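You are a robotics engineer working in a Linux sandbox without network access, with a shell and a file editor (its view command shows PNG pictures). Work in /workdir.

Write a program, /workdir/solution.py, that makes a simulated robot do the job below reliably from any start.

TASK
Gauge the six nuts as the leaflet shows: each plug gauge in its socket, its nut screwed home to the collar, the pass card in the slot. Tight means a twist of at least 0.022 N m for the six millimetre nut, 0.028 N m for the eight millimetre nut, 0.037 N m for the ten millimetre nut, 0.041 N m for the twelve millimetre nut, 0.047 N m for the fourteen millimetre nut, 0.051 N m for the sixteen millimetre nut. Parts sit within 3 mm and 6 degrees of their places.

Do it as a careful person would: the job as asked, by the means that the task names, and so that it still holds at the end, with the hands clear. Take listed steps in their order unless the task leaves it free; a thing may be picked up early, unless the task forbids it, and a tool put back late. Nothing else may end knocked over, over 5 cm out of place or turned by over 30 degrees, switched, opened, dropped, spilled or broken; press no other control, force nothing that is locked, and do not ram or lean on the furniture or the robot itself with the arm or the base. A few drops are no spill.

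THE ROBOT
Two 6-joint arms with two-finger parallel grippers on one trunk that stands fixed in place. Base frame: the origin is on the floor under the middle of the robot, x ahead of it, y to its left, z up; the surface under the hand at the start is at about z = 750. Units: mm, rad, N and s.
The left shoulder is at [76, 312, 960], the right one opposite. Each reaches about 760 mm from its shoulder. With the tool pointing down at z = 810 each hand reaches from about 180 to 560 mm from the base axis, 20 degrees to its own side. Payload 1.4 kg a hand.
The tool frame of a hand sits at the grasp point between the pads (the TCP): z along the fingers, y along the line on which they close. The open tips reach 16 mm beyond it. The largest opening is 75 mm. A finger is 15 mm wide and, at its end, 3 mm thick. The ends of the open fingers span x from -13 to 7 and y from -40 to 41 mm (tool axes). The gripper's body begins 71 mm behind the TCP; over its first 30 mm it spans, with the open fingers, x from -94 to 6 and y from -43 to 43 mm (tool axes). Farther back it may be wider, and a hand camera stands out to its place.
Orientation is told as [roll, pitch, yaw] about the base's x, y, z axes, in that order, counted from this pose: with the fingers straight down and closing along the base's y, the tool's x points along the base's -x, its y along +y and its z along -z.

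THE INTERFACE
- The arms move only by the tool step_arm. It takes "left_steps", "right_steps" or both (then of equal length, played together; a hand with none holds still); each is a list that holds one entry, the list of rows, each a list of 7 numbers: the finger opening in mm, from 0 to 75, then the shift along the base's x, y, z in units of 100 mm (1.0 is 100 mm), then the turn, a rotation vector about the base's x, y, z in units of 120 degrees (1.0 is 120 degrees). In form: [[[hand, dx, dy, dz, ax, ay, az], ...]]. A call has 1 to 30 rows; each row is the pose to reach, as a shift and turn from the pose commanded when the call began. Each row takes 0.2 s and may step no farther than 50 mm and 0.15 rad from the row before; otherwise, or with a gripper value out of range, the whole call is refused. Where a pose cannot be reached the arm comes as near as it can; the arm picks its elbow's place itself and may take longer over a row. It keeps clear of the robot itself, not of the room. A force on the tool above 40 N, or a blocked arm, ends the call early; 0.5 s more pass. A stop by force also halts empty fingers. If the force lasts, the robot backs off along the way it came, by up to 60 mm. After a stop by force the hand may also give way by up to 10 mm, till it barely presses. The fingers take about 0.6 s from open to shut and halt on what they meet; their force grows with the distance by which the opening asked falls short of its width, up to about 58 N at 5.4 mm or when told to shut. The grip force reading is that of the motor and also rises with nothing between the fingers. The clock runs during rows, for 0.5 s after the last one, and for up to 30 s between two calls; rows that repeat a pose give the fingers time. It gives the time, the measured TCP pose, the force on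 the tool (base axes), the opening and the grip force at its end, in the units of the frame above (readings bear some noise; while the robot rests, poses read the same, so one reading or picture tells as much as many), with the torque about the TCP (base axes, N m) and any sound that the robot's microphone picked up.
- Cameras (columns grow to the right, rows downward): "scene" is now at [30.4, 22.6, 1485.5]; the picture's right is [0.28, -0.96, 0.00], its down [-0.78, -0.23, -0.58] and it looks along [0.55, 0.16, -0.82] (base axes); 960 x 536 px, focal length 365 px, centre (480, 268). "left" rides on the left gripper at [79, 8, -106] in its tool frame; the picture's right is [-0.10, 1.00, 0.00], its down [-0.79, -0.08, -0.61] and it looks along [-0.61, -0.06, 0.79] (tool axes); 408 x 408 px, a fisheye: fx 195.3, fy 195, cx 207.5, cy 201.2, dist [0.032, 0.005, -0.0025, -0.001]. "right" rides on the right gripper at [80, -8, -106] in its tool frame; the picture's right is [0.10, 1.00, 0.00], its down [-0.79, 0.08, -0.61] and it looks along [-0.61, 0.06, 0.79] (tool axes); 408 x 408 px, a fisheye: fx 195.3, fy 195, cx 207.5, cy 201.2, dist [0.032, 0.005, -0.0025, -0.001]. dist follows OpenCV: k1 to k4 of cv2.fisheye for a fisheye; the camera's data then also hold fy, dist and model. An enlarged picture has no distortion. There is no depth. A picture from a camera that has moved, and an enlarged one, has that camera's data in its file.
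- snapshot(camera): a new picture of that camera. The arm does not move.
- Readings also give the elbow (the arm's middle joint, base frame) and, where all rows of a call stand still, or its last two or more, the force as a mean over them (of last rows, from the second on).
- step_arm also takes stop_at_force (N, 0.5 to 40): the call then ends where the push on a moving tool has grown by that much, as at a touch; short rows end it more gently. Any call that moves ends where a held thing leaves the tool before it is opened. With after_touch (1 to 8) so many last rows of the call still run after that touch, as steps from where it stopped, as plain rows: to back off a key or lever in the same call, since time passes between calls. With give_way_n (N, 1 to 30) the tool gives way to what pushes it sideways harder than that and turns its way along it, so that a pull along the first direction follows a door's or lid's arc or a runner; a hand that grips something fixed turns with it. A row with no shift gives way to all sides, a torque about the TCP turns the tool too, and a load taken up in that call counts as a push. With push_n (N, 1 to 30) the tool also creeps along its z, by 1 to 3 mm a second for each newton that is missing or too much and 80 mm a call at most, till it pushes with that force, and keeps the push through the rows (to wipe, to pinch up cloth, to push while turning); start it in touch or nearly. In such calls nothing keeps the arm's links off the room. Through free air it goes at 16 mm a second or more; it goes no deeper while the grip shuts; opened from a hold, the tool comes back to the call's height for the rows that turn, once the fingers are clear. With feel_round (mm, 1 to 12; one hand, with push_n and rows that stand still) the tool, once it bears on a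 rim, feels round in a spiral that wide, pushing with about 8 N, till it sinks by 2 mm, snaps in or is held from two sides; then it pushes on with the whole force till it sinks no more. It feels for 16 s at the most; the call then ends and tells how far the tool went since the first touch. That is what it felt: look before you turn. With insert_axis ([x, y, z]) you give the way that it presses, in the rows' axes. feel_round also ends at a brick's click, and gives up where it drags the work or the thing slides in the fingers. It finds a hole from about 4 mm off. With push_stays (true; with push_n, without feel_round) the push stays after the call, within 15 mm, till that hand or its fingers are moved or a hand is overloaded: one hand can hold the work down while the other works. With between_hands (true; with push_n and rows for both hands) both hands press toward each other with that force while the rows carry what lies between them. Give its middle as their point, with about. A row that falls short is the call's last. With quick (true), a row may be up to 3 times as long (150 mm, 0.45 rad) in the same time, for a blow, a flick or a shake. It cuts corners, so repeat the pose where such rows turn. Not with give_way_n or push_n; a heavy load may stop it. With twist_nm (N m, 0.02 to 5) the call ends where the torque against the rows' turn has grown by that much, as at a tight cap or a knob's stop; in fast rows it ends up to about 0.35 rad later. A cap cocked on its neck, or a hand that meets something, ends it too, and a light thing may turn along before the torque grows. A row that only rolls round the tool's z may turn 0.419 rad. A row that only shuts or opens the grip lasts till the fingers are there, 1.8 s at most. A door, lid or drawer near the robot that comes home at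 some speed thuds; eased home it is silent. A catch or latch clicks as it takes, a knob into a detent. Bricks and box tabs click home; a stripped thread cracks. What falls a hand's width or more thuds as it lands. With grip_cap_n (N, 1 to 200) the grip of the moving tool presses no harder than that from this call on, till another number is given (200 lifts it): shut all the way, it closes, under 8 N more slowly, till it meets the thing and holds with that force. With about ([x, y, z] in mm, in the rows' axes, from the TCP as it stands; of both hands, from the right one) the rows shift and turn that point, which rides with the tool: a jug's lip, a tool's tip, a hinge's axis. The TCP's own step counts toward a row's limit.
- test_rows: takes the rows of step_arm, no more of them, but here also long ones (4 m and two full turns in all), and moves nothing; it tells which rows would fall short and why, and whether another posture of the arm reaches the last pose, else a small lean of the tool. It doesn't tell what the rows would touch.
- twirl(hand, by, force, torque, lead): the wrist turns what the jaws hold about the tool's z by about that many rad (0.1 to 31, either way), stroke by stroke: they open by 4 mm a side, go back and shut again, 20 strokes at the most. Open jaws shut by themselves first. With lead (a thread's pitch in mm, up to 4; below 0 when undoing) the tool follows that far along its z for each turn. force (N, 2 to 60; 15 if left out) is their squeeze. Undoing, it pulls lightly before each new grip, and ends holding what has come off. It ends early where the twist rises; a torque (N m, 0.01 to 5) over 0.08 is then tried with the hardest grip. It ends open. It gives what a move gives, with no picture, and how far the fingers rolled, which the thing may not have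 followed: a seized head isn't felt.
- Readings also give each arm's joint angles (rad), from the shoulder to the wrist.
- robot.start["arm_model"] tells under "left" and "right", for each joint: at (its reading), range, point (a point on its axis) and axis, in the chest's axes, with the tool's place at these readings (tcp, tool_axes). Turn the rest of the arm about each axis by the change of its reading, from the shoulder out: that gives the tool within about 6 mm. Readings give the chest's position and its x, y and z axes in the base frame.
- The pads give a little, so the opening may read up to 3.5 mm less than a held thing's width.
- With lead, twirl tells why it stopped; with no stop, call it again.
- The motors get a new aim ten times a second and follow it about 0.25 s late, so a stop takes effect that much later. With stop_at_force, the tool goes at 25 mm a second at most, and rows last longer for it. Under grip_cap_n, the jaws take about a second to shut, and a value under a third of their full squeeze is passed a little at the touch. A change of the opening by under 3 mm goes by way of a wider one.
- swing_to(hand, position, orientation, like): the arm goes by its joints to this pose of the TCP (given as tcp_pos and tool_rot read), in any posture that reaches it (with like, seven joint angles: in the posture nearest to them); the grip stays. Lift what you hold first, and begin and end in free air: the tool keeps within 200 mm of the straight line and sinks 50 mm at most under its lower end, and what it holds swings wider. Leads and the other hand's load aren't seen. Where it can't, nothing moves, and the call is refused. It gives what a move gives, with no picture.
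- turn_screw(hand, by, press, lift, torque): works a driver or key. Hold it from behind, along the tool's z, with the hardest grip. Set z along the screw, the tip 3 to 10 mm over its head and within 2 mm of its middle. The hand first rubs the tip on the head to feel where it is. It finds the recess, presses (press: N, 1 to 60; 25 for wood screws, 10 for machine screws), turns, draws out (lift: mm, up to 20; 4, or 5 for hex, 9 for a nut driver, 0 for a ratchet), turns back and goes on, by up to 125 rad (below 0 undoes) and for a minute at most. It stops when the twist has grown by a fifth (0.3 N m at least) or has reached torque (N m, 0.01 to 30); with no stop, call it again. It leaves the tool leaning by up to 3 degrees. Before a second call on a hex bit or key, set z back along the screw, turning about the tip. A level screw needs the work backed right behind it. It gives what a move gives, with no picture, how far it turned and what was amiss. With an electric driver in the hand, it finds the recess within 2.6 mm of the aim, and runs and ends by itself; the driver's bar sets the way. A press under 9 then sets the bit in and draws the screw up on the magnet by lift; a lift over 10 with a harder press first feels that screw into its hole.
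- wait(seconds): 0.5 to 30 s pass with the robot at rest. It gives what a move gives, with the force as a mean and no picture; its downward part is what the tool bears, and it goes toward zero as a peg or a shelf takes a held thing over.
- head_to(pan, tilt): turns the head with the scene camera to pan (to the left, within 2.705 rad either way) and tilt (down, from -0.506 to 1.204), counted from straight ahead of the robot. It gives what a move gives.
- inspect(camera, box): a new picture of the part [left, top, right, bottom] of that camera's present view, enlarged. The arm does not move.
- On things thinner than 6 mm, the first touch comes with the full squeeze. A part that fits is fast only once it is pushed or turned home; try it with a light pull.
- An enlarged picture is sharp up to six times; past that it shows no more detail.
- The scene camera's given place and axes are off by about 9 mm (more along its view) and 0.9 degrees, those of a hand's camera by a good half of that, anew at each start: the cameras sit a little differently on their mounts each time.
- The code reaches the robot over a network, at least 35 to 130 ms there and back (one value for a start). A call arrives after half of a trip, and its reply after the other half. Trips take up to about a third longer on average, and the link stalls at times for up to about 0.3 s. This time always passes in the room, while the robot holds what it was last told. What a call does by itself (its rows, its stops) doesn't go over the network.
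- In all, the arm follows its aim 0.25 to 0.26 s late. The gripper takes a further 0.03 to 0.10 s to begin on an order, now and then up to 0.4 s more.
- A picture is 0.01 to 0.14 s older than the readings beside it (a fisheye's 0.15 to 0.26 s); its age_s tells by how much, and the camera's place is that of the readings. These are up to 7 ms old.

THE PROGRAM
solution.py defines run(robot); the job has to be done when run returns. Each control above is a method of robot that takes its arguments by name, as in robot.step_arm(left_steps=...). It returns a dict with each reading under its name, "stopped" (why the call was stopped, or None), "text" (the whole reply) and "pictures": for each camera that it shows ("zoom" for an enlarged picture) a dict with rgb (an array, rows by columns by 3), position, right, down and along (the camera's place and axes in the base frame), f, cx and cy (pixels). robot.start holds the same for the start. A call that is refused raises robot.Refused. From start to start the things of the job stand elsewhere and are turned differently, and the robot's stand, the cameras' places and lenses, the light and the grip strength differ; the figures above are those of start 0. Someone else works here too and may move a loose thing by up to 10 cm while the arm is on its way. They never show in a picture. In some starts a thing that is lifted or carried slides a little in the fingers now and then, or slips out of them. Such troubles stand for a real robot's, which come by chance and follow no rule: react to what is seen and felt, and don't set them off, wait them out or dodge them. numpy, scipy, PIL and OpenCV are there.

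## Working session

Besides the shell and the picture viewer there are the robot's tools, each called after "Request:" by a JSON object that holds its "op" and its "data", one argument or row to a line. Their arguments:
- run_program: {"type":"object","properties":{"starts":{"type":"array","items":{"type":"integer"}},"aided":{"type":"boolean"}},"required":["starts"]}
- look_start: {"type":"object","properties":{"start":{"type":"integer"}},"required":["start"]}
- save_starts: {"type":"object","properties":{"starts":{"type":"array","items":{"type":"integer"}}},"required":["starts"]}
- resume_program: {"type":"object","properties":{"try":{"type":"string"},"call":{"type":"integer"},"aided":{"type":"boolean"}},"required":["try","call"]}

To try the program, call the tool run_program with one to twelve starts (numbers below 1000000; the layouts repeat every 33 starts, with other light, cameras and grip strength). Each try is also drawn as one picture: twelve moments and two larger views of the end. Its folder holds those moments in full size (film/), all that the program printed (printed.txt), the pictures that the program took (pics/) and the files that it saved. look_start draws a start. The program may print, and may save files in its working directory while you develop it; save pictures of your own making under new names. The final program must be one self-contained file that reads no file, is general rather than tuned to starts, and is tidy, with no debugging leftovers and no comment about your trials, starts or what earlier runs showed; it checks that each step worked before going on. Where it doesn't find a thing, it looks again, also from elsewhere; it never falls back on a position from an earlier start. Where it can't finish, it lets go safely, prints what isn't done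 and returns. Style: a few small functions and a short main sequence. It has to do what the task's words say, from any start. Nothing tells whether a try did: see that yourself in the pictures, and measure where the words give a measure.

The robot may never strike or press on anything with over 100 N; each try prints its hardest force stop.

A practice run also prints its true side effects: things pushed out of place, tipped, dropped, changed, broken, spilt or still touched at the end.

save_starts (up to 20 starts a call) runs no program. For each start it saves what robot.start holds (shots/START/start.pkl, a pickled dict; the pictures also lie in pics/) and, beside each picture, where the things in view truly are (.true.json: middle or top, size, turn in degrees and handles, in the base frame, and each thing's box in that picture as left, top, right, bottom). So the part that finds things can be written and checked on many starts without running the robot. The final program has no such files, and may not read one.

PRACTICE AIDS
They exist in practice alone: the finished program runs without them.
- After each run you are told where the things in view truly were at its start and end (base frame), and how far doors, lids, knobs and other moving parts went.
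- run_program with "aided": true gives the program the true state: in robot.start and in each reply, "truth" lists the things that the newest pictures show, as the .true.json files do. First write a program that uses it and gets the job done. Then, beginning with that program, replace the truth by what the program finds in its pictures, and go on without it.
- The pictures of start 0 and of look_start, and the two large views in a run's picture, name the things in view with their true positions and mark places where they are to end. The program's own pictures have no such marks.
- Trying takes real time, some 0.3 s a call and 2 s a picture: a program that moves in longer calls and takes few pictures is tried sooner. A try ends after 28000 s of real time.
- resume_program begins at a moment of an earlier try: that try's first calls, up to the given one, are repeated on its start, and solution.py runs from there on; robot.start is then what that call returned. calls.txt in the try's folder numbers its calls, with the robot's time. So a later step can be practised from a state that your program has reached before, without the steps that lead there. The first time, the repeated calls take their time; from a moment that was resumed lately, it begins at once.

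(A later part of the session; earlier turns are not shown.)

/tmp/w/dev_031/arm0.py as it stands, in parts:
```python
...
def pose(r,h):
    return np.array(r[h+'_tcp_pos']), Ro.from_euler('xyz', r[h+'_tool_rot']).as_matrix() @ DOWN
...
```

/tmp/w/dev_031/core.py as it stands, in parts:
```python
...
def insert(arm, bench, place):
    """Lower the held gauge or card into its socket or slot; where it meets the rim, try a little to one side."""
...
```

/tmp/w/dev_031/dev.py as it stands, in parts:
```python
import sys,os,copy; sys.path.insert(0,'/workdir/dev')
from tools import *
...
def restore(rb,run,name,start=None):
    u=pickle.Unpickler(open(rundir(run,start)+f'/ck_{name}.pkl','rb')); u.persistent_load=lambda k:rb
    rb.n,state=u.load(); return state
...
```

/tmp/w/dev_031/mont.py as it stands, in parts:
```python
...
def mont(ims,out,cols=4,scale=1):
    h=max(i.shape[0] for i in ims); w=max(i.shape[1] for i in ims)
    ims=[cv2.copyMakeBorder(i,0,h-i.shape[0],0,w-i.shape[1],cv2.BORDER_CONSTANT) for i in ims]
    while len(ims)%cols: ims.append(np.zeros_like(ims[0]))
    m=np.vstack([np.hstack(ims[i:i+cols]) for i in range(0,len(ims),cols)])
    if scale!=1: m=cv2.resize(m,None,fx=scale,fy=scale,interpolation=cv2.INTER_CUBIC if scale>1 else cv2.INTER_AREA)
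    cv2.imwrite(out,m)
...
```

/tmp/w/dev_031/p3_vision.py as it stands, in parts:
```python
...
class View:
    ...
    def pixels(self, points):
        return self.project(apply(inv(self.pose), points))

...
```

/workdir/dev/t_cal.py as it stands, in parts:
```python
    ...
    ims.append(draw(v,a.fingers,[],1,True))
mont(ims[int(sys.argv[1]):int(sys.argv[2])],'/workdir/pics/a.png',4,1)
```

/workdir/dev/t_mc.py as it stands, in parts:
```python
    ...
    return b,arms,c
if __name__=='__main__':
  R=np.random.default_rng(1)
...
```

Request:
{"op": "run_program", "data": {
  "starts": [297,298,299,300,302,303,306,307,310,313,314,329],
  "aided": true
}}

```text
start 297: the program ran to its end; ended at 265 s after 163 calls; force stops 0; side effects: none; picture: runs/032_start297/film.png
truly, at the start (base frame, mm): white plug gauge middle [509.0, 216.0, 793.0], turned -70.0 degrees; yellow plug gauge middle [406.0, 179.0, 794.0], turned -70.0 degrees; red plug gauge middle [458.0, 197.0, 795.0], turned -70.0 degrees; green plug gauge middle [490.0, 269.0, 795.0], turned -70.0 degrees; blue plug gauge middle [387.0, 231.0, 796.0], turned -70.0 degrees; purple plug gauge middle [439.0, 250.0, 796.0], turned -70.0 degrees; green pass card middle [347.0, 187.0, 787.0], turned -70.0 degrees; six millimetre nut middle [450.0, -294.0, 762.0], turned 41.0 degrees; eight millimetre nut middle [506.0, -230.0, 765.0], turned -105.0 degrees; ten millimetre nut middle [538.0, -240.0, 768.0], turned -87.0 degrees; twelve millimetre nut middle [429.0, -246.0, 771.0], turned -87.0 degrees; fourteen millimetre nut middle [494.0, -280.0, 774.0], turned -77.0 degrees; sixteen millimetre nut middle [541.0, -292.0, 777.0], turned -87.0 degrees; wooden gauge holder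 middle [425.0, 215.0, 763.0], turned -70.0 degrees; first off tray middle [485.0, -269.0, 758.0], turned -87.0 degrees
truly, at the end (base frame, mm): white plug gauge middle [509.0, 216.0, 793.0], turned -70.0 degrees; yellow plug gauge middle [407.0, 178.0, 794.0], turned -83.0 degrees; red plug gauge middle [458.0, 197.0, 795.0], turned -70.0 degrees; green plug gauge middle [490.0, 269.0, 795.0], turned -70.0 degrees; blue plug gauge middle [387.0, 231.0, 796.0], turned -70.0 degrees; purple plug gauge middle [427.0, 318.0, 760.0], turned 105.0 degrees; green pass card middle [347.0, 187.0, 787.0], turned -70.0 degrees; six millimetre nut middle [442.0, -295.0, 762.0], turned 41.0 degrees; eight millimetre nut middle [506.0, -230.0, 765.0], turned -105.0 degrees; ten millimetre nut middle [538.0, -240.0, 768.0], turned -87.0 degrees; twelve millimetre nut middle [429.0, -246.0, 771.0], turned -87.0 degrees; fourteen millimetre nut middle [494.0, -284.0, 774.0], turned -85.0 degrees; sixteen millimetre nut middle [541.0, -292.0, 777.0], turned -87.0 degrees; small open cardboard box middle [503.0, -543.0, 867.0], turned 90.0 degrees; wooden gauge holder middle [425.0, 215.0, 763.0], turned -70.0 degrees; first off tray middle [485.0, -269.0, 758.0], turned -87.0 degrees
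M8 gauge [([407.0, 178.0, 794.0], -83.0, 0, [756.0, 832.0])]
M14 nut [([494.0, -284.0, 774.0], -85.0, 0, [753.0, 795.0])]
M16 gauge [([427.0, 318.0, 760.0], 105.0, 90, [745.0, 776.0])]
M6 nut [([442.0, -295.0, 762.0], 41.0, 0, [753.0, 771.0])]
calls 163 real 380

start 298: the program ran to its end; ended at 290 s after 174 calls; force stops 0; side effects: none; picture: runs/032_start298/film.png
truly, at the start (base frame, mm): white plug gauge middle [471.0, 26.0, 793.0], turned -75.0 degrees; yellow plug gauge middle [365.0, -3.0, 794.0], turned -75.0 degrees; red plug gauge middle [418.0, 11.0, 795.0], turned -75.0 degrees; green plug gauge middle [457.0, 80.0, 795.0], turned -75.0 degrees; blue plug gauge middle [350.0, 51.0, 796.0], turned -75.0 degrees; purple plug gauge middle [404.0, 66.0, 796.0], turned -75.0 degrees; green pass card middle [307.0, 11.0, 787.0], turned -75.0 degrees; six millimetre nut middle [356.0, -481.0, 762.0], turned -135.0 degrees; eight millimetre nut middle [403.0, -368.0, 765.0], turned -177.0 degrees; ten millimetre nut middle [452.0, -361.0, 768.0], turned 85.0 degrees; twelve millimetre nut middle [342.0, -411.0, 771.0], turned -64.0 degrees; fourteen millimetre nut middle [414.0, -434.0, 774.0], turned -64.0 degrees; sixteen millimetre nut middle [460.0, -409.0, 777.0], turned 33.0 degrees; first off tray middle [403.0, -410.0, 758.0], turned -64.0 degrees; small open cardboard box middle [503.0, -693.0, 867.0], turned 90.0 degrees; wooden gauge holder middle [387.0, 32.0, 763.0], turned -75.0 degrees
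truly, at the end (base frame, mm): white plug gauge middle [474.0, 23.0, 794.0], turned -76.0 degrees; yellow plug gauge middle [363.0, -3.0, 794.0], turned -96.0 degrees; red plug gauge middle [418.0, 11.0, 795.0], turned -75.0 degrees; green plug gauge middle [458.0, 46.0, 784.0], turned 1.0 degrees; blue plug gauge middle [350.0, 51.0, 796.0], turned -75.0 degrees; purple plug gauge middle [404.0, 66.0, 796.0], turned -75.0 degrees; green pass card middle [307.0, 11.0, 787.0], turned -75.0 degrees; six millimetre nut middle [356.0, -481.0, 762.0], turned -135.0 degrees; eight millimetre nut middle [403.0, -368.0, 765.0], turned -177.0 degrees; ten millimetre nut middle [459.0, -378.0, 768.0], turned 70.0 degrees; twelve millimetre nut middle [331.0, -411.0, 771.0], turned -64.0 degrees; fourteen millimetre nut middle [414.0, -434.0, 774.0], turned -64.0 degrees; sixteen millimetre nut middle [460.0, -410.0, 777.0], turned 33.0 degrees; first off tray middle [403.0, -410.0, 758.0], turned -64.0 degrees; small open cardboard box middle [503.0, -693.0, 867.0], turned 90.0 degrees
M12 gauge [([458.0, 46.0, 784.0], 1.0, 90, [772.0, 797.0])]
M10 nut [([459.0, -378.0, 768.0], 70.0, 0, [753.0, 783.0])]
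M8 gauge [([363.0, -3.0, 794.0], -96.0, 6, [756.0, 833.0])]
M12 nut [([331.0, -411.0, 771.0], -64.0, 0, [753.0, 789.0])]
calls 174 real 374

start 299: the program ran to its end; ended at 272 s after 168 calls; force stops 0; side effects: none; picture: runs/032_start299/film.png
truly, at the start (base frame, mm): white plug gauge middle [561.0, 125.0, 793.0], turned -87.0 degrees; yellow plug gauge middle [451.0, 118.0, 794.0], turned -87.0 degrees; red plug gauge middle [506.0, 122.0, 795.0], turned -87.0 degrees; green plug gauge middle [558.0, 181.0, 795.0], turned -87.0 degrees; blue plug gauge middle [448.0, 174.0, 796.0], turned -87.0 degrees; purple plug gauge middle [503.0, 178.0, 796.0], turned -87.0 degrees; green pass card middle [398.0, 143.0, 787.0], turned -87.0 degrees; six millimetre nut middle [317.0, -388.0, 762.0], turned 162.0 degrees; eight millimetre nut middle [392.0, -322.0, 765.0], turned 109.0 degrees; ten millimetre nut middle [442.0, -298.0, 768.0], turned 38.0 degrees; twelve millimetre nut middle [323.0, -340.0, 771.0], turned 149.0 degrees; fourteen millimetre nut middle [351.0, -378.0, 774.0], turned -95.0 degrees; sixteen millimetre nut middle [434.0, -343.0, 777.0], turned -77.0 degrees; first off tray middle [374.0, -330.0, 758.0], turned -77.0 degrees; wooden gauge holder middle [480.0, 148.0, 763.0], turned -87.0 degrees; leaflet middle [717.0, -179.0, 883.0], turned -90.0 degrees
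truly, at the end (base frame, mm): white plug gauge middle [530.0, 137.0, 781.0], turned -109.0 degrees; yellow plug gauge middle [417.0, 115.0, 782.0], turned -84.0 degrees; red plug gauge middle [506.0, 122.0, 795.0], turned -87.0 degrees; green plug gauge middle [558.0, 181.0, 795.0], turned -87.0 degrees; blue plug gauge middle [448.0, 174.0, 796.0], turned -87.0 degrees; purple plug gauge middle [503.0, 178.0, 796.0], turned -87.0 degrees; green pass card middle [398.0, 143.0, 787.0], turned -87.0 degrees; six millimetre nut middle [321.0, -392.0, 762.0], turned 165.0 degrees; eight millimetre nut middle [381.0, -314.0, 765.0], turned 90.0 degrees; ten millimetre nut middle [442.0, -298.0, 768.0], turned 38.0 degrees; twelve millimetre nut middle [323.0, -340.0, 771.0], turned 149.0 degrees; fourteen millimetre nut middle [351.0, -378.0, 774.0], turned -95.0 degrees; sixteen millimetre nut middle [389.0, -340.0, 765.0], turned -91.0 degrees; first off tray middle [374.0, -330.0, 758.0], turned -77.0 degrees; small open cardboard box middle [503.0, -643.0, 867.0], turned 90.0 degrees
M6 gauge [([530.0, 137.0, 781.0], -109.0, 90, [773.0, 790.0])]
M6 nut [([321.0, -392.0, 762.0], 165.0, 0, [753.0, 771.0])]
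M8 gauge [([417.0, 115.0, 782.0], -84.0, 90, [776.0, 789.0])]
M16 nut [([389.0, -340.0, 765.0], -91.0, 90, [753.0, 777.0])]
calls 168 real 372

start 300: the program ran to its end; ended at 275 s after 170 calls; force stops 0; side effects: none; picture: runs/032_start300/film.png
truly, at the start (base frame, mm): white plug gauge middle [520.0, 124.0, 793.0], turned -77.0 degrees; yellow plug gauge middle [413.0, 99.0, 794.0], turned -77.0 degrees; red plug gauge middle [467.0, 111.0, 795.0], turned -77.0 degrees; green plug gauge middle [507.0, 178.0, 795.0], turned -77.0 degrees; blue plug gauge middle [400.0, 153.0, 796.0], turned -77.0 degrees; purple plug gauge middle [454.0, 166.0, 796.0], turned -77.0 degrees; green pass card middle [356.0, 114.0, 787.0], turned -77.0 degrees; six millimetre nut middle [318.0, -448.0, 762.0], turned -78.0 degrees; eight millimetre nut middle [361.0, -386.0, 765.0], turned -78.0 degrees; ten millimetre nut middle [432.0, -365.0, 768.0], turned -105.0 degrees; twelve millimetre nut middle [307.0, -398.0, 771.0], turned -78.0 degrees; fourteen millimetre nut middle [372.0, -437.0, 774.0], turned -78.0 degrees; sixteen millimetre nut middle [426.0, -426.0, 777.0], turned -78.0 degrees; first off tray middle [367.0, -412.0, 758.0], turned -78.0 degrees; leaflet middle [636.0, -216.0, 883.0], turned -91.0 degrees; wooden gauge holder middle [436.0, 133.0, 763.0], turned -77.0 degrees
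truly, at the end (base frame, mm): white plug gauge middle [488.0, 112.0, 781.0], turned -45.0 degrees; yellow plug gauge middle [403.0, 108.0, 814.0], turned -76.0 degrees; red plug gauge middle [467.0, 111.0, 795.0], turned -76.0 degrees; green plug gauge middle [507.0, 178.0, 795.0], turned -77.0 degrees; blue plug gauge middle [400.0, 153.0, 796.0], turned -77.0 degrees; purple plug gauge middle [454.0, 166.0, 796.0], turned -77.0 degrees; green pass card middle [356.0, 114.0, 787.0], turned -77.0 degrees; six millimetre nut middle [318.0, -448.0, 762.0], turned -78.0 degrees; eight millimetre nut middle [361.0, -386.0, 765.0], turned -78.0 degrees; ten millimetre nut middle [432.0, -365.0, 768.0], turned -105.0 degrees; twelve millimetre nut middle [318.0, -374.0, 769.0], turned -28.0 degrees; fourteen millimetre nut middle [368.0, -441.0, 774.0], turned -78.0 degrees; sixteen millimetre nut middle [426.0, -425.0, 777.0], turned -78.0 degrees; first off tray middle [367.0, -411.0, 758.0], turned -78.0 degrees; small open cardboard box middle [453.0, -693.0, 867.0], turned 90.0 degrees
M8 gauge [([403.0, 108.0, 814.0], -76.0, 0, [776.0, 852.0])]
M14 nut [([368.0, -441.0, 774.0], -78.0, 0, [753.0, 795.0])]
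M6 gauge [([488.0, 112.0, 781.0], -45.0, 90, [773.0, 790.0])]
M12 nut [([318.0, -374.0, 769.0], -28.0, 66, [749.0, 790.0])]
calls 170 real 391

start 302: the program ran to its end; ended at 257 s after 163 calls; force stops 0; side effects: none; picture: runs/032_start302/film.png
truly, at the start (base frame, mm): white plug gauge middle [547.0, 146.0, 793.0], turned -67.0 degrees; yellow plug gauge middle [445.0, 103.0, 794.0], turned -67.0 degrees; red plug gauge middle [496.0, 124.0, 795.0], turned -67.0 degrees; green plug gauge middle [525.0, 197.0, 795.0], turned -67.0 degrees; blue plug gauge middle [424.0, 155.0, 796.0], turned -67.0 degrees; purple plug gauge middle [474.0, 176.0, 796.0], turned -67.0 degrees; green pass card middle [387.0, 109.0, 787.0], turned -67.0 degrees; six millimetre nut middle [455.0, -305.0, 762.0], turned -100.0 degrees; eight millimetre nut middle [503.0, -270.0, 765.0], turned -98.0 degrees; ten millimetre nut middle [533.0, -267.0, 768.0], turned -9.0 degrees; twelve millimetre nut middle [450.0, -250.0, 771.0], turned 27.0 degrees; fourteen millimetre nut middle [509.0, -314.0, 774.0], turned -100.0 degrees; sixteen millimetre nut middle [564.0, -324.0, 777.0], turned -100.0 degrees; small open cardboard box middle [553.0, -593.0, 867.0], turned 90.0 degrees; first off tray middle [514.0, -289.0, 758.0], turned -100.0 degrees; wooden gauge holder middle [462.0, 140.0, 763.0], turned -67.0 degrees
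truly, at the end (base frame, mm): white plug gauge middle [547.0, 146.0, 793.0], turned -67.0 degrees; yellow plug gauge middle [419.0, 122.0, 782.0], turned -130.0 degrees; red plug gauge middle [496.0, 124.0, 795.0], turned -67.0 degrees; green plug gauge middle [502.0, 171.0, 784.0], turned -45.0 degrees; blue plug gauge middle [423.0, 154.0, 796.0], turned -70.0 degrees; purple plug gauge middle [474.0, 176.0, 796.0], turned -67.0 degrees; green pass card middle [387.0, 109.0, 787.0], turned -67.0 degrees; six millimetre nut middle [455.0, -305.0, 762.0], turned -100.0 degrees; eight millimetre nut middle [503.0, -270.0, 765.0], turned -98.0 degrees; ten millimetre nut middle [533.0, -265.0, 768.0], turned -8.0 degrees; twelve millimetre nut middle [452.0, -252.0, 763.0], turned 27.0 degrees; fourteen millimetre nut middle [509.0, -314.0, 774.0], turned -100.0 degrees; sixteen millimetre nut middle [564.0, -324.0, 777.0], turned -100.0 degrees; small open cardboard box middle [553.0, -593.0, 867.0], turned 90.0 degrees; first off tray middle [514.0, -289.0, 758.0], turned -100.0 degrees
M12 gauge [([502.0, 171.0, 784.0], -45.0, 90, [772.0, 797.0])]
M10 nut [([533.0, -265.0, 768.0], -8.0, 0, [753.0, 783.0])]
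M8 gauge [([419.0, 122.0, 782.0], -130.0, 90, [773.0, 792.0])]
M12 nut [([452.0, -252.0, 763.0], 27.0, 90, [753.0, 772.0])]
calls 163 real 372

start 303: the program ran to its end; ended at 256 s after 156 calls; force stops 0; side effects: none; picture: runs/032_start303/film.png
truly, at the start (base frame, mm): white plug gauge middle [551.0, 44.0, 793.0], turned -101.0 degrees; yellow plug gauge middle [443.0, 65.0, 794.0], turned -101.0 degrees; red plug gauge middle [497.0, 54.0, 795.0], turned -101.0 degrees; green plug gauge middle [562.0, 99.0, 795.0], turned -101.0 degrees; blue plug gauge middle [454.0, 120.0, 796.0], turned -101.0 degrees; purple plug gauge middle [508.0, 109.0, 796.0], turned -101.0 degrees; green pass card middle [397.0, 102.0, 787.0], turned -101.0 degrees; six millimetre nut middle [438.0, -411.0, 762.0], turned 105.0 degrees; eight millimetre nut middle [518.0, -382.0, 765.0], turned -126.0 degrees; ten millimetre nut middle [563.0, -415.0, 768.0], turned -126.0 degrees; twelve millimetre nut middle [446.0, -359.0, 771.0], turned -61.0 degrees; fourteen millimetre nut middle [488.0, -424.0, 774.0], turned -126.0 degrees; sixteen millimetre nut middle [532.0, -457.0, 777.0], turned -126.0 degrees; first off tray middle [503.0, -403.0, 758.0], turned -126.0 degrees; small open cardboard box middle [553.0, -693.0, 867.0], turned 90.0 degrees; wooden gauge holder middle [478.0, 86.0, 763.0], turned -101.0 degrees
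truly, at the end (base frame, mm): white plug gauge middle [551.0, 44.0, 793.0], turned -101.0 degrees; yellow plug gauge middle [426.0, 91.0, 782.0], turned -151.0 degrees; red plug gauge middle [494.0, 46.0, 804.0], turned -81.0 degrees; green plug gauge middle [562.0, 99.0, 795.0], turned -101.0 degrees; blue plug gauge middle [454.0, 120.0, 796.0], turned -101.0 degrees; purple plug gauge middle [508.0, 109.0, 796.0], turned -101.0 degrees; green pass card middle [398.0, 102.0, 787.0], turned -101.0 degrees; six millimetre nut middle [439.0, -412.0, 762.0], turned 105.0 degrees; eight millimetre nut middle [508.0, -409.0, 760.0], turned 174.0 degrees; ten millimetre nut middle [563.0, -415.0, 768.0], turned -126.0 degrees; twelve millimetre nut middle [446.0, -359.0, 771.0], turned -61.0 degrees; fourteen millimetre nut middle [488.0, -424.0, 774.0], turned -126.0 degrees; sixteen millimetre nut middle [559.0, -486.0, 778.0], turned -130.0 degrees; first off tray middle [503.0, -403.0, 758.0], turned -126.0 degrees
M8 gauge [([426.0, 91.0, 782.0], -151.0, 90, [773.0, 792.0])]
M16 nut [([559.0, -486.0, 778.0], -130.0, 90, [766.0, 790.0])]
M10 gauge [([494.0, 46.0, 804.0], -81.0, 15, [764.0, 844.0])]
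M8 nut [([508.0, -409.0, 760.0], 174.0, 90, [750.0, 770.0])]
calls 156 real 354

start 306: the program ran to its end; ended at 232 s after 149 calls; force stops 0; side effects: none; picture: runs/032_start306/film.png
truly, at the start (base frame, mm): white plug gauge middle [594.0, 161.0, 793.0], turned -120.0 degrees; yellow plug gauge middle [499.0, 216.0, 794.0], turned -120.0 degrees; red plug gauge middle [547.0, 189.0, 795.0], turned -120.0 degrees; green plug gauge middle [622.0, 209.0, 795.0], turned -120.0 degrees; blue plug gauge middle [527.0, 265.0, 796.0], turned -120.0 degrees; purple plug gauge middle [575.0, 237.0, 796.0], turned -120.0 degrees; green pass card middle [468.0, 267.0, 787.0], turned -120.0 degrees; six millimetre nut middle [420.0, -234.0, 762.0], turned -100.0 degrees; eight millimetre nut middle [483.0, -193.0, 765.0], turned -100.0 degrees; ten millimetre nut middle [537.0, -203.0, 768.0], turned -100.0 degrees; twelve millimetre nut middle [416.0, -181.0, 771.0], turned 129.0 degrees; fourteen millimetre nut middle [474.0, -244.0, 774.0], turned -100.0 degrees; sixteen millimetre nut middle [544.0, -249.0, 777.0], turned 18.0 degrees; small open cardboard box middle [553.0, -543.0, 867.0], turned 90.0 degrees; first off tray middle [478.0, -219.0, 758.0], turned -100.0 degrees
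truly, at the end (base frame, mm): white plug gauge middle [594.0, 161.0, 793.0], turned -120.0 degrees; yellow plug gauge middle [499.0, 216.0, 794.0], turned -120.0 degrees; red plug gauge middle [522.0, 150.0, 760.0], turned -180.0 degrees; green plug gauge middle [622.0, 209.0, 795.0], turned -120.0 degrees; blue plug gauge middle [528.0, 246.0, 816.0], turned -113.0 degrees; purple plug gauge middle [575.0, 237.0, 796.0], turned -120.0 degrees; green pass card middle [468.0, 267.0, 787.0], turned -120.0 degrees; six millimetre nut middle [414.0, -239.0, 762.0], turned -100.0 degrees; eight millimetre nut middle [483.0, -203.0, 760.0], turned 129.0 degrees; ten millimetre nut middle [537.0, -203.0, 768.0], turned -100.0 degrees; twelve millimetre nut middle [416.0, -181.0, 771.0], turned 129.0 degrees; fourteen millimetre nut middle [474.0, -244.0, 774.0], turned -100.0 degrees; sixteen millimetre nut middle [544.0, -249.0, 777.0], turned 18.0 degrees; small open cardboard box middle [553.0, -543.0, 867.0], turned 90.0 degrees
M10 gauge [([522.0, 150.0, 760.0], 179.0, 95, [748.0, 772.0])]
M8 nut [([483.0, -203.0, 760.0], 129.0, 90, [750.0, 770.0])]
M14 gauge [([528.0, 246.0, 816.0], -113.0, 0, [776.0, 856.0])]
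M6 nut [([414.0, -239.0, 762.0], -100.0, 0, [753.0, 771.0])]
calls 149 real 348

start 307: the program ran to its end; ended at 233 s after 147 calls; force stops 0; side effects: none; picture: runs/032_start307/film.png
truly, at the start (base frame, mm): white plug gauge middle [513.0, 31.0, 793.0], turned -104.0 degrees; yellow plug gauge middle [406.0, 58.0, 794.0], turned -104.0 degrees; red plug gauge middle [460.0, 44.0, 795.0], turned -104.0 degrees; green plug gauge middle [527.0, 85.0, 795.0], turned -104.0 degrees; blue plug gauge middle [420.0, 112.0, 796.0], turned -104.0 degrees; purple plug gauge middle [474.0, 99.0, 796.0], turned -104.0 degrees; green pass card middle [363.0, 98.0, 787.0], turned -104.0 degrees; eight millimetre nut middle [561.0, -353.0, 765.0], turned 166.0 degrees; ten millimetre nut middle [589.0, -368.0, 768.0], turned -100.0 degrees; twelve millimetre nut middle [486.0, -365.0, 771.0], turned -86.0 degrees; fourteen millimetre nut middle [530.0, -395.0, 774.0], turned 72.0 degrees; sixteen millimetre nut middle [579.0, -419.0, 777.0], turned -100.0 degrees; small open cardboard box middle [553.0, -693.0, 867.0], turned 90.0 degrees; first off tray middle [530.0, -383.0, 758.0], turned -100.0 degrees; wooden gauge holder middle [442.0, 78.0, 763.0], turned -104.0 degrees
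truly, at the end (base frame, mm): white plug gauge middle [513.0, 31.0, 793.0], turned -104.0 degrees; yellow plug gauge middle [406.0, 58.0, 794.0], turned -104.0 degrees; red plug gauge middle [489.0, 27.0, 783.0], turned -121.0 degrees; green plug gauge middle [527.0, 85.0, 795.0], turned -104.0 degrees; blue plug gauge middle [400.0, 86.0, 785.0], turned 123.0 degrees; purple plug gauge middle [474.0, 99.0, 796.0], turned -104.0 degrees; green pass card middle [361.0, 99.0, 787.0], turned -104.0 degrees; six millimetre nut middle [540.0, -434.0, 762.0], turned 54.0 degrees; eight millimetre nut middle [561.0, -353.0, 765.0], turned 166.0 degrees; ten millimetre nut middle [605.0, -379.0, 768.0], turned -101.0 degrees; twelve millimetre nut middle [486.0, -365.0, 771.0], turned -86.0 degrees; fourteen millimetre nut middle [528.0, -401.0, 774.0], turned 72.0 degrees; sixteen millimetre nut middle [579.0, -419.0, 777.0], turned -100.0 degrees; first off tray middle [530.0, -383.0, 758.0], turned -100.0 degrees; small open cardboard box middle [553.0, -693.0, 867.0], turned 90.0 degrees
M10 gauge [([489.0, 27.0, 783.0], -121.0, 90, [776.0, 791.0])]
M10 nut [([605.0, -379.0, 768.0], -101.0, 0, [753.0, 783.0])]
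M14 gauge [([400.0, 86.0, 785.0], 123.0, 90, [771.0, 800.0])]
M14 nut [([528.0, -401.0, 774.0], 72.0, 0, [753.0, 795.0])]
calls 147 real 335

start 310: the program ran to its end; ended at 238 s after 151 calls; force stops 0; side effects: fo nut14 was dropped, not set down; fo plug16 was dropped, not set down; fo plug10 was dropped, not set down; picture: runs/032_start310/film.png
truly, at the start (base frame, mm): white plug gauge middle [518.0, 252.0, 793.0], turned -60.0 degrees; yellow plug gauge middle [423.0, 197.0, 794.0], turned -60.0 degrees; red plug gauge middle [471.0, 224.0, 795.0], turned -60.0 degrees; green plug gauge middle [490.0, 301.0, 795.0], turned -60.0 degrees; blue plug gauge middle [395.0, 245.0, 796.0], turned -60.0 degrees; purple plug gauge middle [442.0, 273.0, 796.0], turned -60.0 degrees; green pass card middle [364.0, 194.0, 787.0], turned -60.0 degrees; six millimetre nut middle [410.0, -240.0, 762.0], turned -112.0 degrees; eight millimetre nut middle [496.0, -241.0, 765.0], turned -150.0 degrees; ten millimetre nut middle [531.0, -233.0, 768.0], turned -112.0 degrees; twelve millimetre nut middle [430.0, -191.0, 771.0], turned -112.0 degrees; fourteen millimetre nut middle [445.0, -253.0, 774.0], turned 170.0 degrees; sixteen millimetre nut middle [501.0, -289.0, 777.0], turned 141.0 degrees; small open cardboard box middle [503.0, -543.0, 867.0], turned 90.0 degrees; wooden gauge holder middle [435.0, 236.0, 763.0], turned -60.0 degrees; first off tray middle [471.0, -236.0, 758.0], turned -112.0 degrees
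truly, at the end (base frame, mm): white plug gauge middle [518.0, 252.0, 793.0], turned -60.0 degrees; yellow plug gauge middle [423.0, 197.0, 794.0], turned -60.0 degrees; red plug gauge middle [517.0, 175.0, 757.0], turned -104.0 degrees; green plug gauge middle [490.0, 301.0, 795.0], turned -60.0 degrees; blue plug gauge middle [395.0, 245.0, 796.0], turned -60.0 degrees; purple plug gauge middle [405.0, 350.0, 760.0], turned -49.0 degrees; green pass card middle [364.0, 194.0, 787.0], turned -60.0 degrees; six millimetre nut middle [401.0, -237.0, 762.0], turned -103.0 degrees; eight millimetre nut middle [524.0, -255.0, 760.0], turned -131.0 degrees; ten millimetre nut middle [531.0, -233.0, 768.0], turned -112.0 degrees; twelve millimetre nut middle [430.0, -191.0, 771.0], turned -112.0 degrees; fourteen millimetre nut middle [424.0, -253.0, 764.0], turned -164.0 degrees; sixteen millimetre nut middle [501.0, -289.0, 777.0], turned 141.0 degrees; small open cardboard box middle [503.0, -543.0, 867.0], turned 90.0 degrees; wooden gauge holder middle [435.0, 236.0, 763.0], turned -60.0 degrees; first off tray middle [471.0, -236.0, 758.0], turned -112.0 degrees
M10 gauge [([517.0, 175.0, 757.0], -104.0, 90, [746.0, 769.0])]
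M14 nut [([424.0, -253.0, 764.0], -164.0, 90, [748.0, 781.0])]
M16 gauge [([405.0, 350.0, 760.0], -49.0, 90, [745.0, 776.0])]
M8 nut [([524.0, -255.0, 760.0], -131.0, 90, [753.0, 766.0])]
calls 151 real 345

start 313: the program ran to its end; ended at 257 s after 166 calls; force stops 0; side effects: none; picture: runs/032_start313/film.png
truly, at the start (base frame, mm): white plug gauge middle [541.0, 127.0, 793.0], turned -107.0 degrees; yellow plug gauge middle [436.0, 159.0, 794.0], turned -107.0 degrees; red plug gauge middle [488.0, 143.0, 795.0], turned -107.0 degrees; green plug gauge middle [557.0, 181.0, 795.0], turned -107.0 degrees; blue plug gauge middle [452.0, 213.0, 796.0], turned -107.0 degrees; purple plug gauge middle [505.0, 197.0, 796.0], turned -107.0 degrees; green pass card middle [394.0, 201.0, 787.0], turned -107.0 degrees; six millimetre nut middle [375.0, -368.0, 762.0], turned 13.0 degrees; eight millimetre nut middle [420.0, -321.0, 765.0], turned -82.0 degrees; ten millimetre nut middle [492.0, -312.0, 768.0], turned 8.0 degrees; twelve millimetre nut middle [380.0, -318.0, 771.0], turned 64.0 degrees; fourteen millimetre nut middle [418.0, -388.0, 774.0], turned -27.0 degrees; sixteen millimetre nut middle [482.0, -364.0, 777.0], turned -82.0 degrees; first off tray middle [423.0, -347.0, 758.0], turned -82.0 degrees; wooden gauge holder middle [473.0, 177.0, 763.0], turned -107.0 degrees
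truly, at the end (base frame, mm): white plug gauge middle [541.0, 127.0, 793.0], turned -107.0 degrees; yellow plug gauge middle [436.0, 159.0, 794.0], turned -107.0 degrees; red plug gauge middle [488.0, 143.0, 795.0], turned -107.0 degrees; green plug gauge middle [535.0, 198.0, 790.0], turned -101.0 degrees; blue plug gauge middle [485.0, 219.0, 785.0], turned -79.0 degrees; purple plug gauge middle [502.0, 198.0, 797.0], turned -107.0 degrees; green pass card middle [394.0, 201.0, 787.0], turned -107.0 degrees; six millimetre nut middle [359.0, -380.0, 758.0], turned -46.0 degrees; eight millimetre nut middle [420.0, -321.0, 765.0], turned -82.0 degrees; ten millimetre nut middle [492.0, -312.0, 768.0], turned 8.0 degrees; twelve millimetre nut middle [380.0, -318.0, 771.0], turned 64.0 degrees; fourteen millimetre nut middle [410.0, -357.0, 764.0], turned 10.0 degrees; sixteen millimetre nut middle [482.0, -364.0, 777.0], turned -82.0 degrees; first off tray middle [423.0, -346.0, 758.0], turned -82.0 degrees; small open cardboard box middle [553.0, -643.0, 867.0], turned 90.0 degrees
M14 gauge [([485.0, 219.0, 785.0], -80.0, 90, [776.0, 795.0])]
M6 nut [([359.0, -380.0, 758.0], -46.0, 90, [751.0, 766.0])]
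M12 gauge [([535.0, 198.0, 790.0], -101.0, 73, [766.0, 813.0])]
M14 nut [([410.0, -357.0, 764.0], 10.0, 90, [748.0, 781.0])]
calls 166 real 350

start 314: the program ran to its end; ended at 234 s after 143 calls; force stops 0; side effects: none; picture: runs/032_start314/film.png
truly, at the start (base frame, mm): white plug gauge middle [573.0, 78.0, 793.0], turned -123.0 degrees; yellow plug gauge middle [481.0, 139.0, 794.0], turned -123.0 degrees; red plug gauge middle [527.0, 109.0, 795.0], turned -123.0 degrees; green plug gauge middle [604.0, 125.0, 795.0], turned -123.0 degrees; blue plug gauge middle [512.0, 186.0, 796.0], turned -123.0 degrees; purple plug gauge middle [558.0, 155.0, 796.0], turned -123.0 degrees; green pass card middle [453.0, 191.0, 787.0], turned -123.0 degrees; six millimetre nut middle [458.0, -402.0, 762.0], turned 20.0 degrees; eight millimetre nut middle [484.0, -349.0, 765.0], turned -33.0 degrees; ten millimetre nut middle [533.0, -290.0, 768.0], turned -57.0 degrees; twelve millimetre nut middle [441.0, -351.0, 771.0], turned -57.0 degrees; fourteen millimetre nut middle [509.0, -385.0, 774.0], turned -168.0 degrees; sixteen millimetre nut middle [572.0, -328.0, 777.0], turned -95.0 degrees; small open cardboard box middle [553.0, -643.0, 867.0], turned 90.0 degrees; first off tray middle [501.0, -342.0, 758.0], turned -57.0 degrees; wooden gauge holder middle [522.0, 146.0, 763.0], turned -123.0 degrees
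truly, at the end (base frame, mm): white plug gauge middle [573.0, 78.0, 793.0], turned -123.0 degrees; yellow plug gauge middle [481.0, 139.0, 794.0], turned -123.0 degrees; red plug gauge middle [524.0, 55.0, 757.0], turned 80.0 degrees; green plug gauge middle [548.0, 119.0, 784.0], turned -69.0 degrees; blue plug gauge middle [512.0, 186.0, 796.0], turned -123.0 degrees; purple plug gauge middle [558.0, 155.0, 796.0], turned -123.0 degrees; green pass card middle [453.0, 191.0, 787.0], turned -123.0 degrees; six millimetre nut middle [458.0, -402.0, 762.0], turned 20.0 degrees; eight millimetre nut middle [487.0, -338.0, 765.0], turned -35.0 degrees; ten millimetre nut middle [533.0, -290.0, 768.0], turned -57.0 degrees; twelve millimetre nut middle [447.0, -357.0, 771.0], turned -59.0 degrees; fourteen millimetre nut middle [509.0, -385.0, 774.0], turned -168.0 degrees; sixteen millimetre nut middle [572.0, -328.0, 777.0], turned -95.0 degrees; small open cardboard box middle [553.0, -643.0, 867.0], turned 90.0 degrees; first off tray middle [501.0, -342.0, 758.0], turned -57.0 degrees
M10 gauge [([524.0, 55.0, 757.0], 80.0, 90, [746.0, 769.0])]
M8 nut [([487.0, -338.0, 765.0], -35.0, 0, [753.0, 777.0])]
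M12 gauge [([548.0, 119.0, 784.0], -69.0, 90, [772.0, 797.0])]
M12 nut [([447.0, -357.0, 771.0], -59.0, 0, [753.0, 789.0])]
calls 143 real 328

start 329: the program ran to its end; ended at 286 s after 173 calls; force stops 0; side effects: fo nut12 was dropped, not set down; fo plug10 was dropped, not set down; fo nut14 was dropped, not set down; picture: runs/032_start329/film.png
truly, at the start (base frame, mm): white plug gauge middle [488.0, 233.0, 793.0], turned -80.0 degrees; yellow plug gauge middle [380.0, 213.0, 794.0], turned -80.0 degrees; red plug gauge middle [434.0, 223.0, 795.0], turned -80.0 degrees; green plug gauge middle [478.0, 288.0, 795.0], turned -80.0 degrees; blue plug gauge middle [370.0, 268.0, 796.0], turned -80.0 degrees; purple plug gauge middle [424.0, 278.0, 796.0], turned -80.0 degrees; green pass card middle [323.0, 231.0, 787.0], turned -80.0 degrees; six millimetre nut middle [416.0, -252.0, 762.0], turned -53.0 degrees; eight millimetre nut middle [406.0, -182.0, 765.0], turned 57.0 degrees; ten millimetre nut middle [443.0, -145.0, 768.0], turned 140.0 degrees; twelve millimetre nut middle [385.0, -210.0, 771.0], turned -53.0 degrees; fourteen millimetre nut middle [460.0, -219.0, 774.0], turned -53.0 degrees; sixteen millimetre nut middle [504.0, -186.0, 777.0], turned -53.0 degrees; wooden gauge holder middle [404.0, 246.0, 763.0], turned -80.0 degrees; first off tray middle [445.0, -198.0, 758.0], turned -53.0 degrees; leaflet middle [712.0, 79.0, 883.0], turned -89.0 degrees
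truly, at the end (base frame, mm): white plug gauge middle [488.0, 233.0, 793.0], turned -80.0 degrees; yellow plug gauge middle [380.0, 213.0, 794.0], turned -80.0 degrees; red plug gauge middle [407.0, 208.0, 783.0], turned -62.0 degrees; green plug gauge middle [478.0, 288.0, 795.0], turned -80.0 degrees; blue plug gauge middle [369.0, 268.0, 796.0], turned -80.0 degrees; purple plug gauge middle [391.0, 250.0, 786.0], turned -56.0 degrees; green pass card middle [323.0, 231.0, 787.0], turned -80.0 degrees; six millimetre nut middle [416.0, -252.0, 762.0], turned -53.0 degrees; eight millimetre nut middle [406.0, -182.0, 765.0], turned 57.0 degrees; ten millimetre nut middle [443.0, -145.0, 768.0], turned 140.0 degrees; twelve millimetre nut middle [381.0, -203.0, 771.0], turned -53.0 degrees; fourteen millimetre nut middle [438.0, -235.0, 764.0], turned -55.0 degrees; sixteen millimetre nut middle [504.0, -186.0, 777.0], turned -53.0 degrees; small open cardboard box middle [503.0, -493.0, 867.0], turned 90.0 degrees; wooden gauge holder middle [404.0, 246.0, 763.0], turned -80.0 degrees
M10 gauge [([407.0, 208.0, 783.0], -62.0, 90, [776.0, 791.0])]
M12 nut [([381.0, -203.0, 771.0], -53.0, 0, [753.0, 789.0])]
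M16 gauge [([391.0, 250.0, 786.0], -56.0, 90, [771.0, 802.0])]
M14 nut [([438.0, -235.0, 764.0], -55.0, 90, [753.0, 775.0])]
calls 173 real 395
```

```bash
cd /tmp/w; cat > dd.py <<'E'
import sys; sys.path.insert(0,'/workdir/dev')
from dev import *
class RB: pass
STARTS=[297,298,299,300,302,303,306,307,310,313,314,329]
def load(st,k):
    b,A,out=restore(RB(),32,f'drop{k}',st); return b,A,out
def bgr(v): return np.uint8(v.image[...,::-1].clip(0,255))
def crop(v,P,half=130,size=420):
    c=v.pixels(np.array(P,float)); s=v.focal/norm(v.pose[:3,3]-P)*half
    M=np.array([[size/2/s,0,size/2-c[0]*size/2/s],[0,size/2/s,size/2-c[1]*size/2/s]]); return cv2.warpAffine(bgr(v),M,(size,size))
if __name__=='__main__':
    H,T=[],[]
    for st in STARTS:
        b,A,out=load(st,1)
        for L,v,base in ((H,out['views'][0],b.holder),(T,out['views'][1],b.tray)):
            im=crop(v,base.pose[:3,3]+(0,0,30)); cv2.putText(im,str(st),(2,14),0,.5,(0,255,255),1); L.append(im)
    mont(H,'/workdir/pics/a.png',4); mont(T,'/workdir/pics/b.png',4)
E
python3 dd.py; du -sh /workdir/runs/032_start297
```

```text
168M	/workdir/runs/032_start297
```

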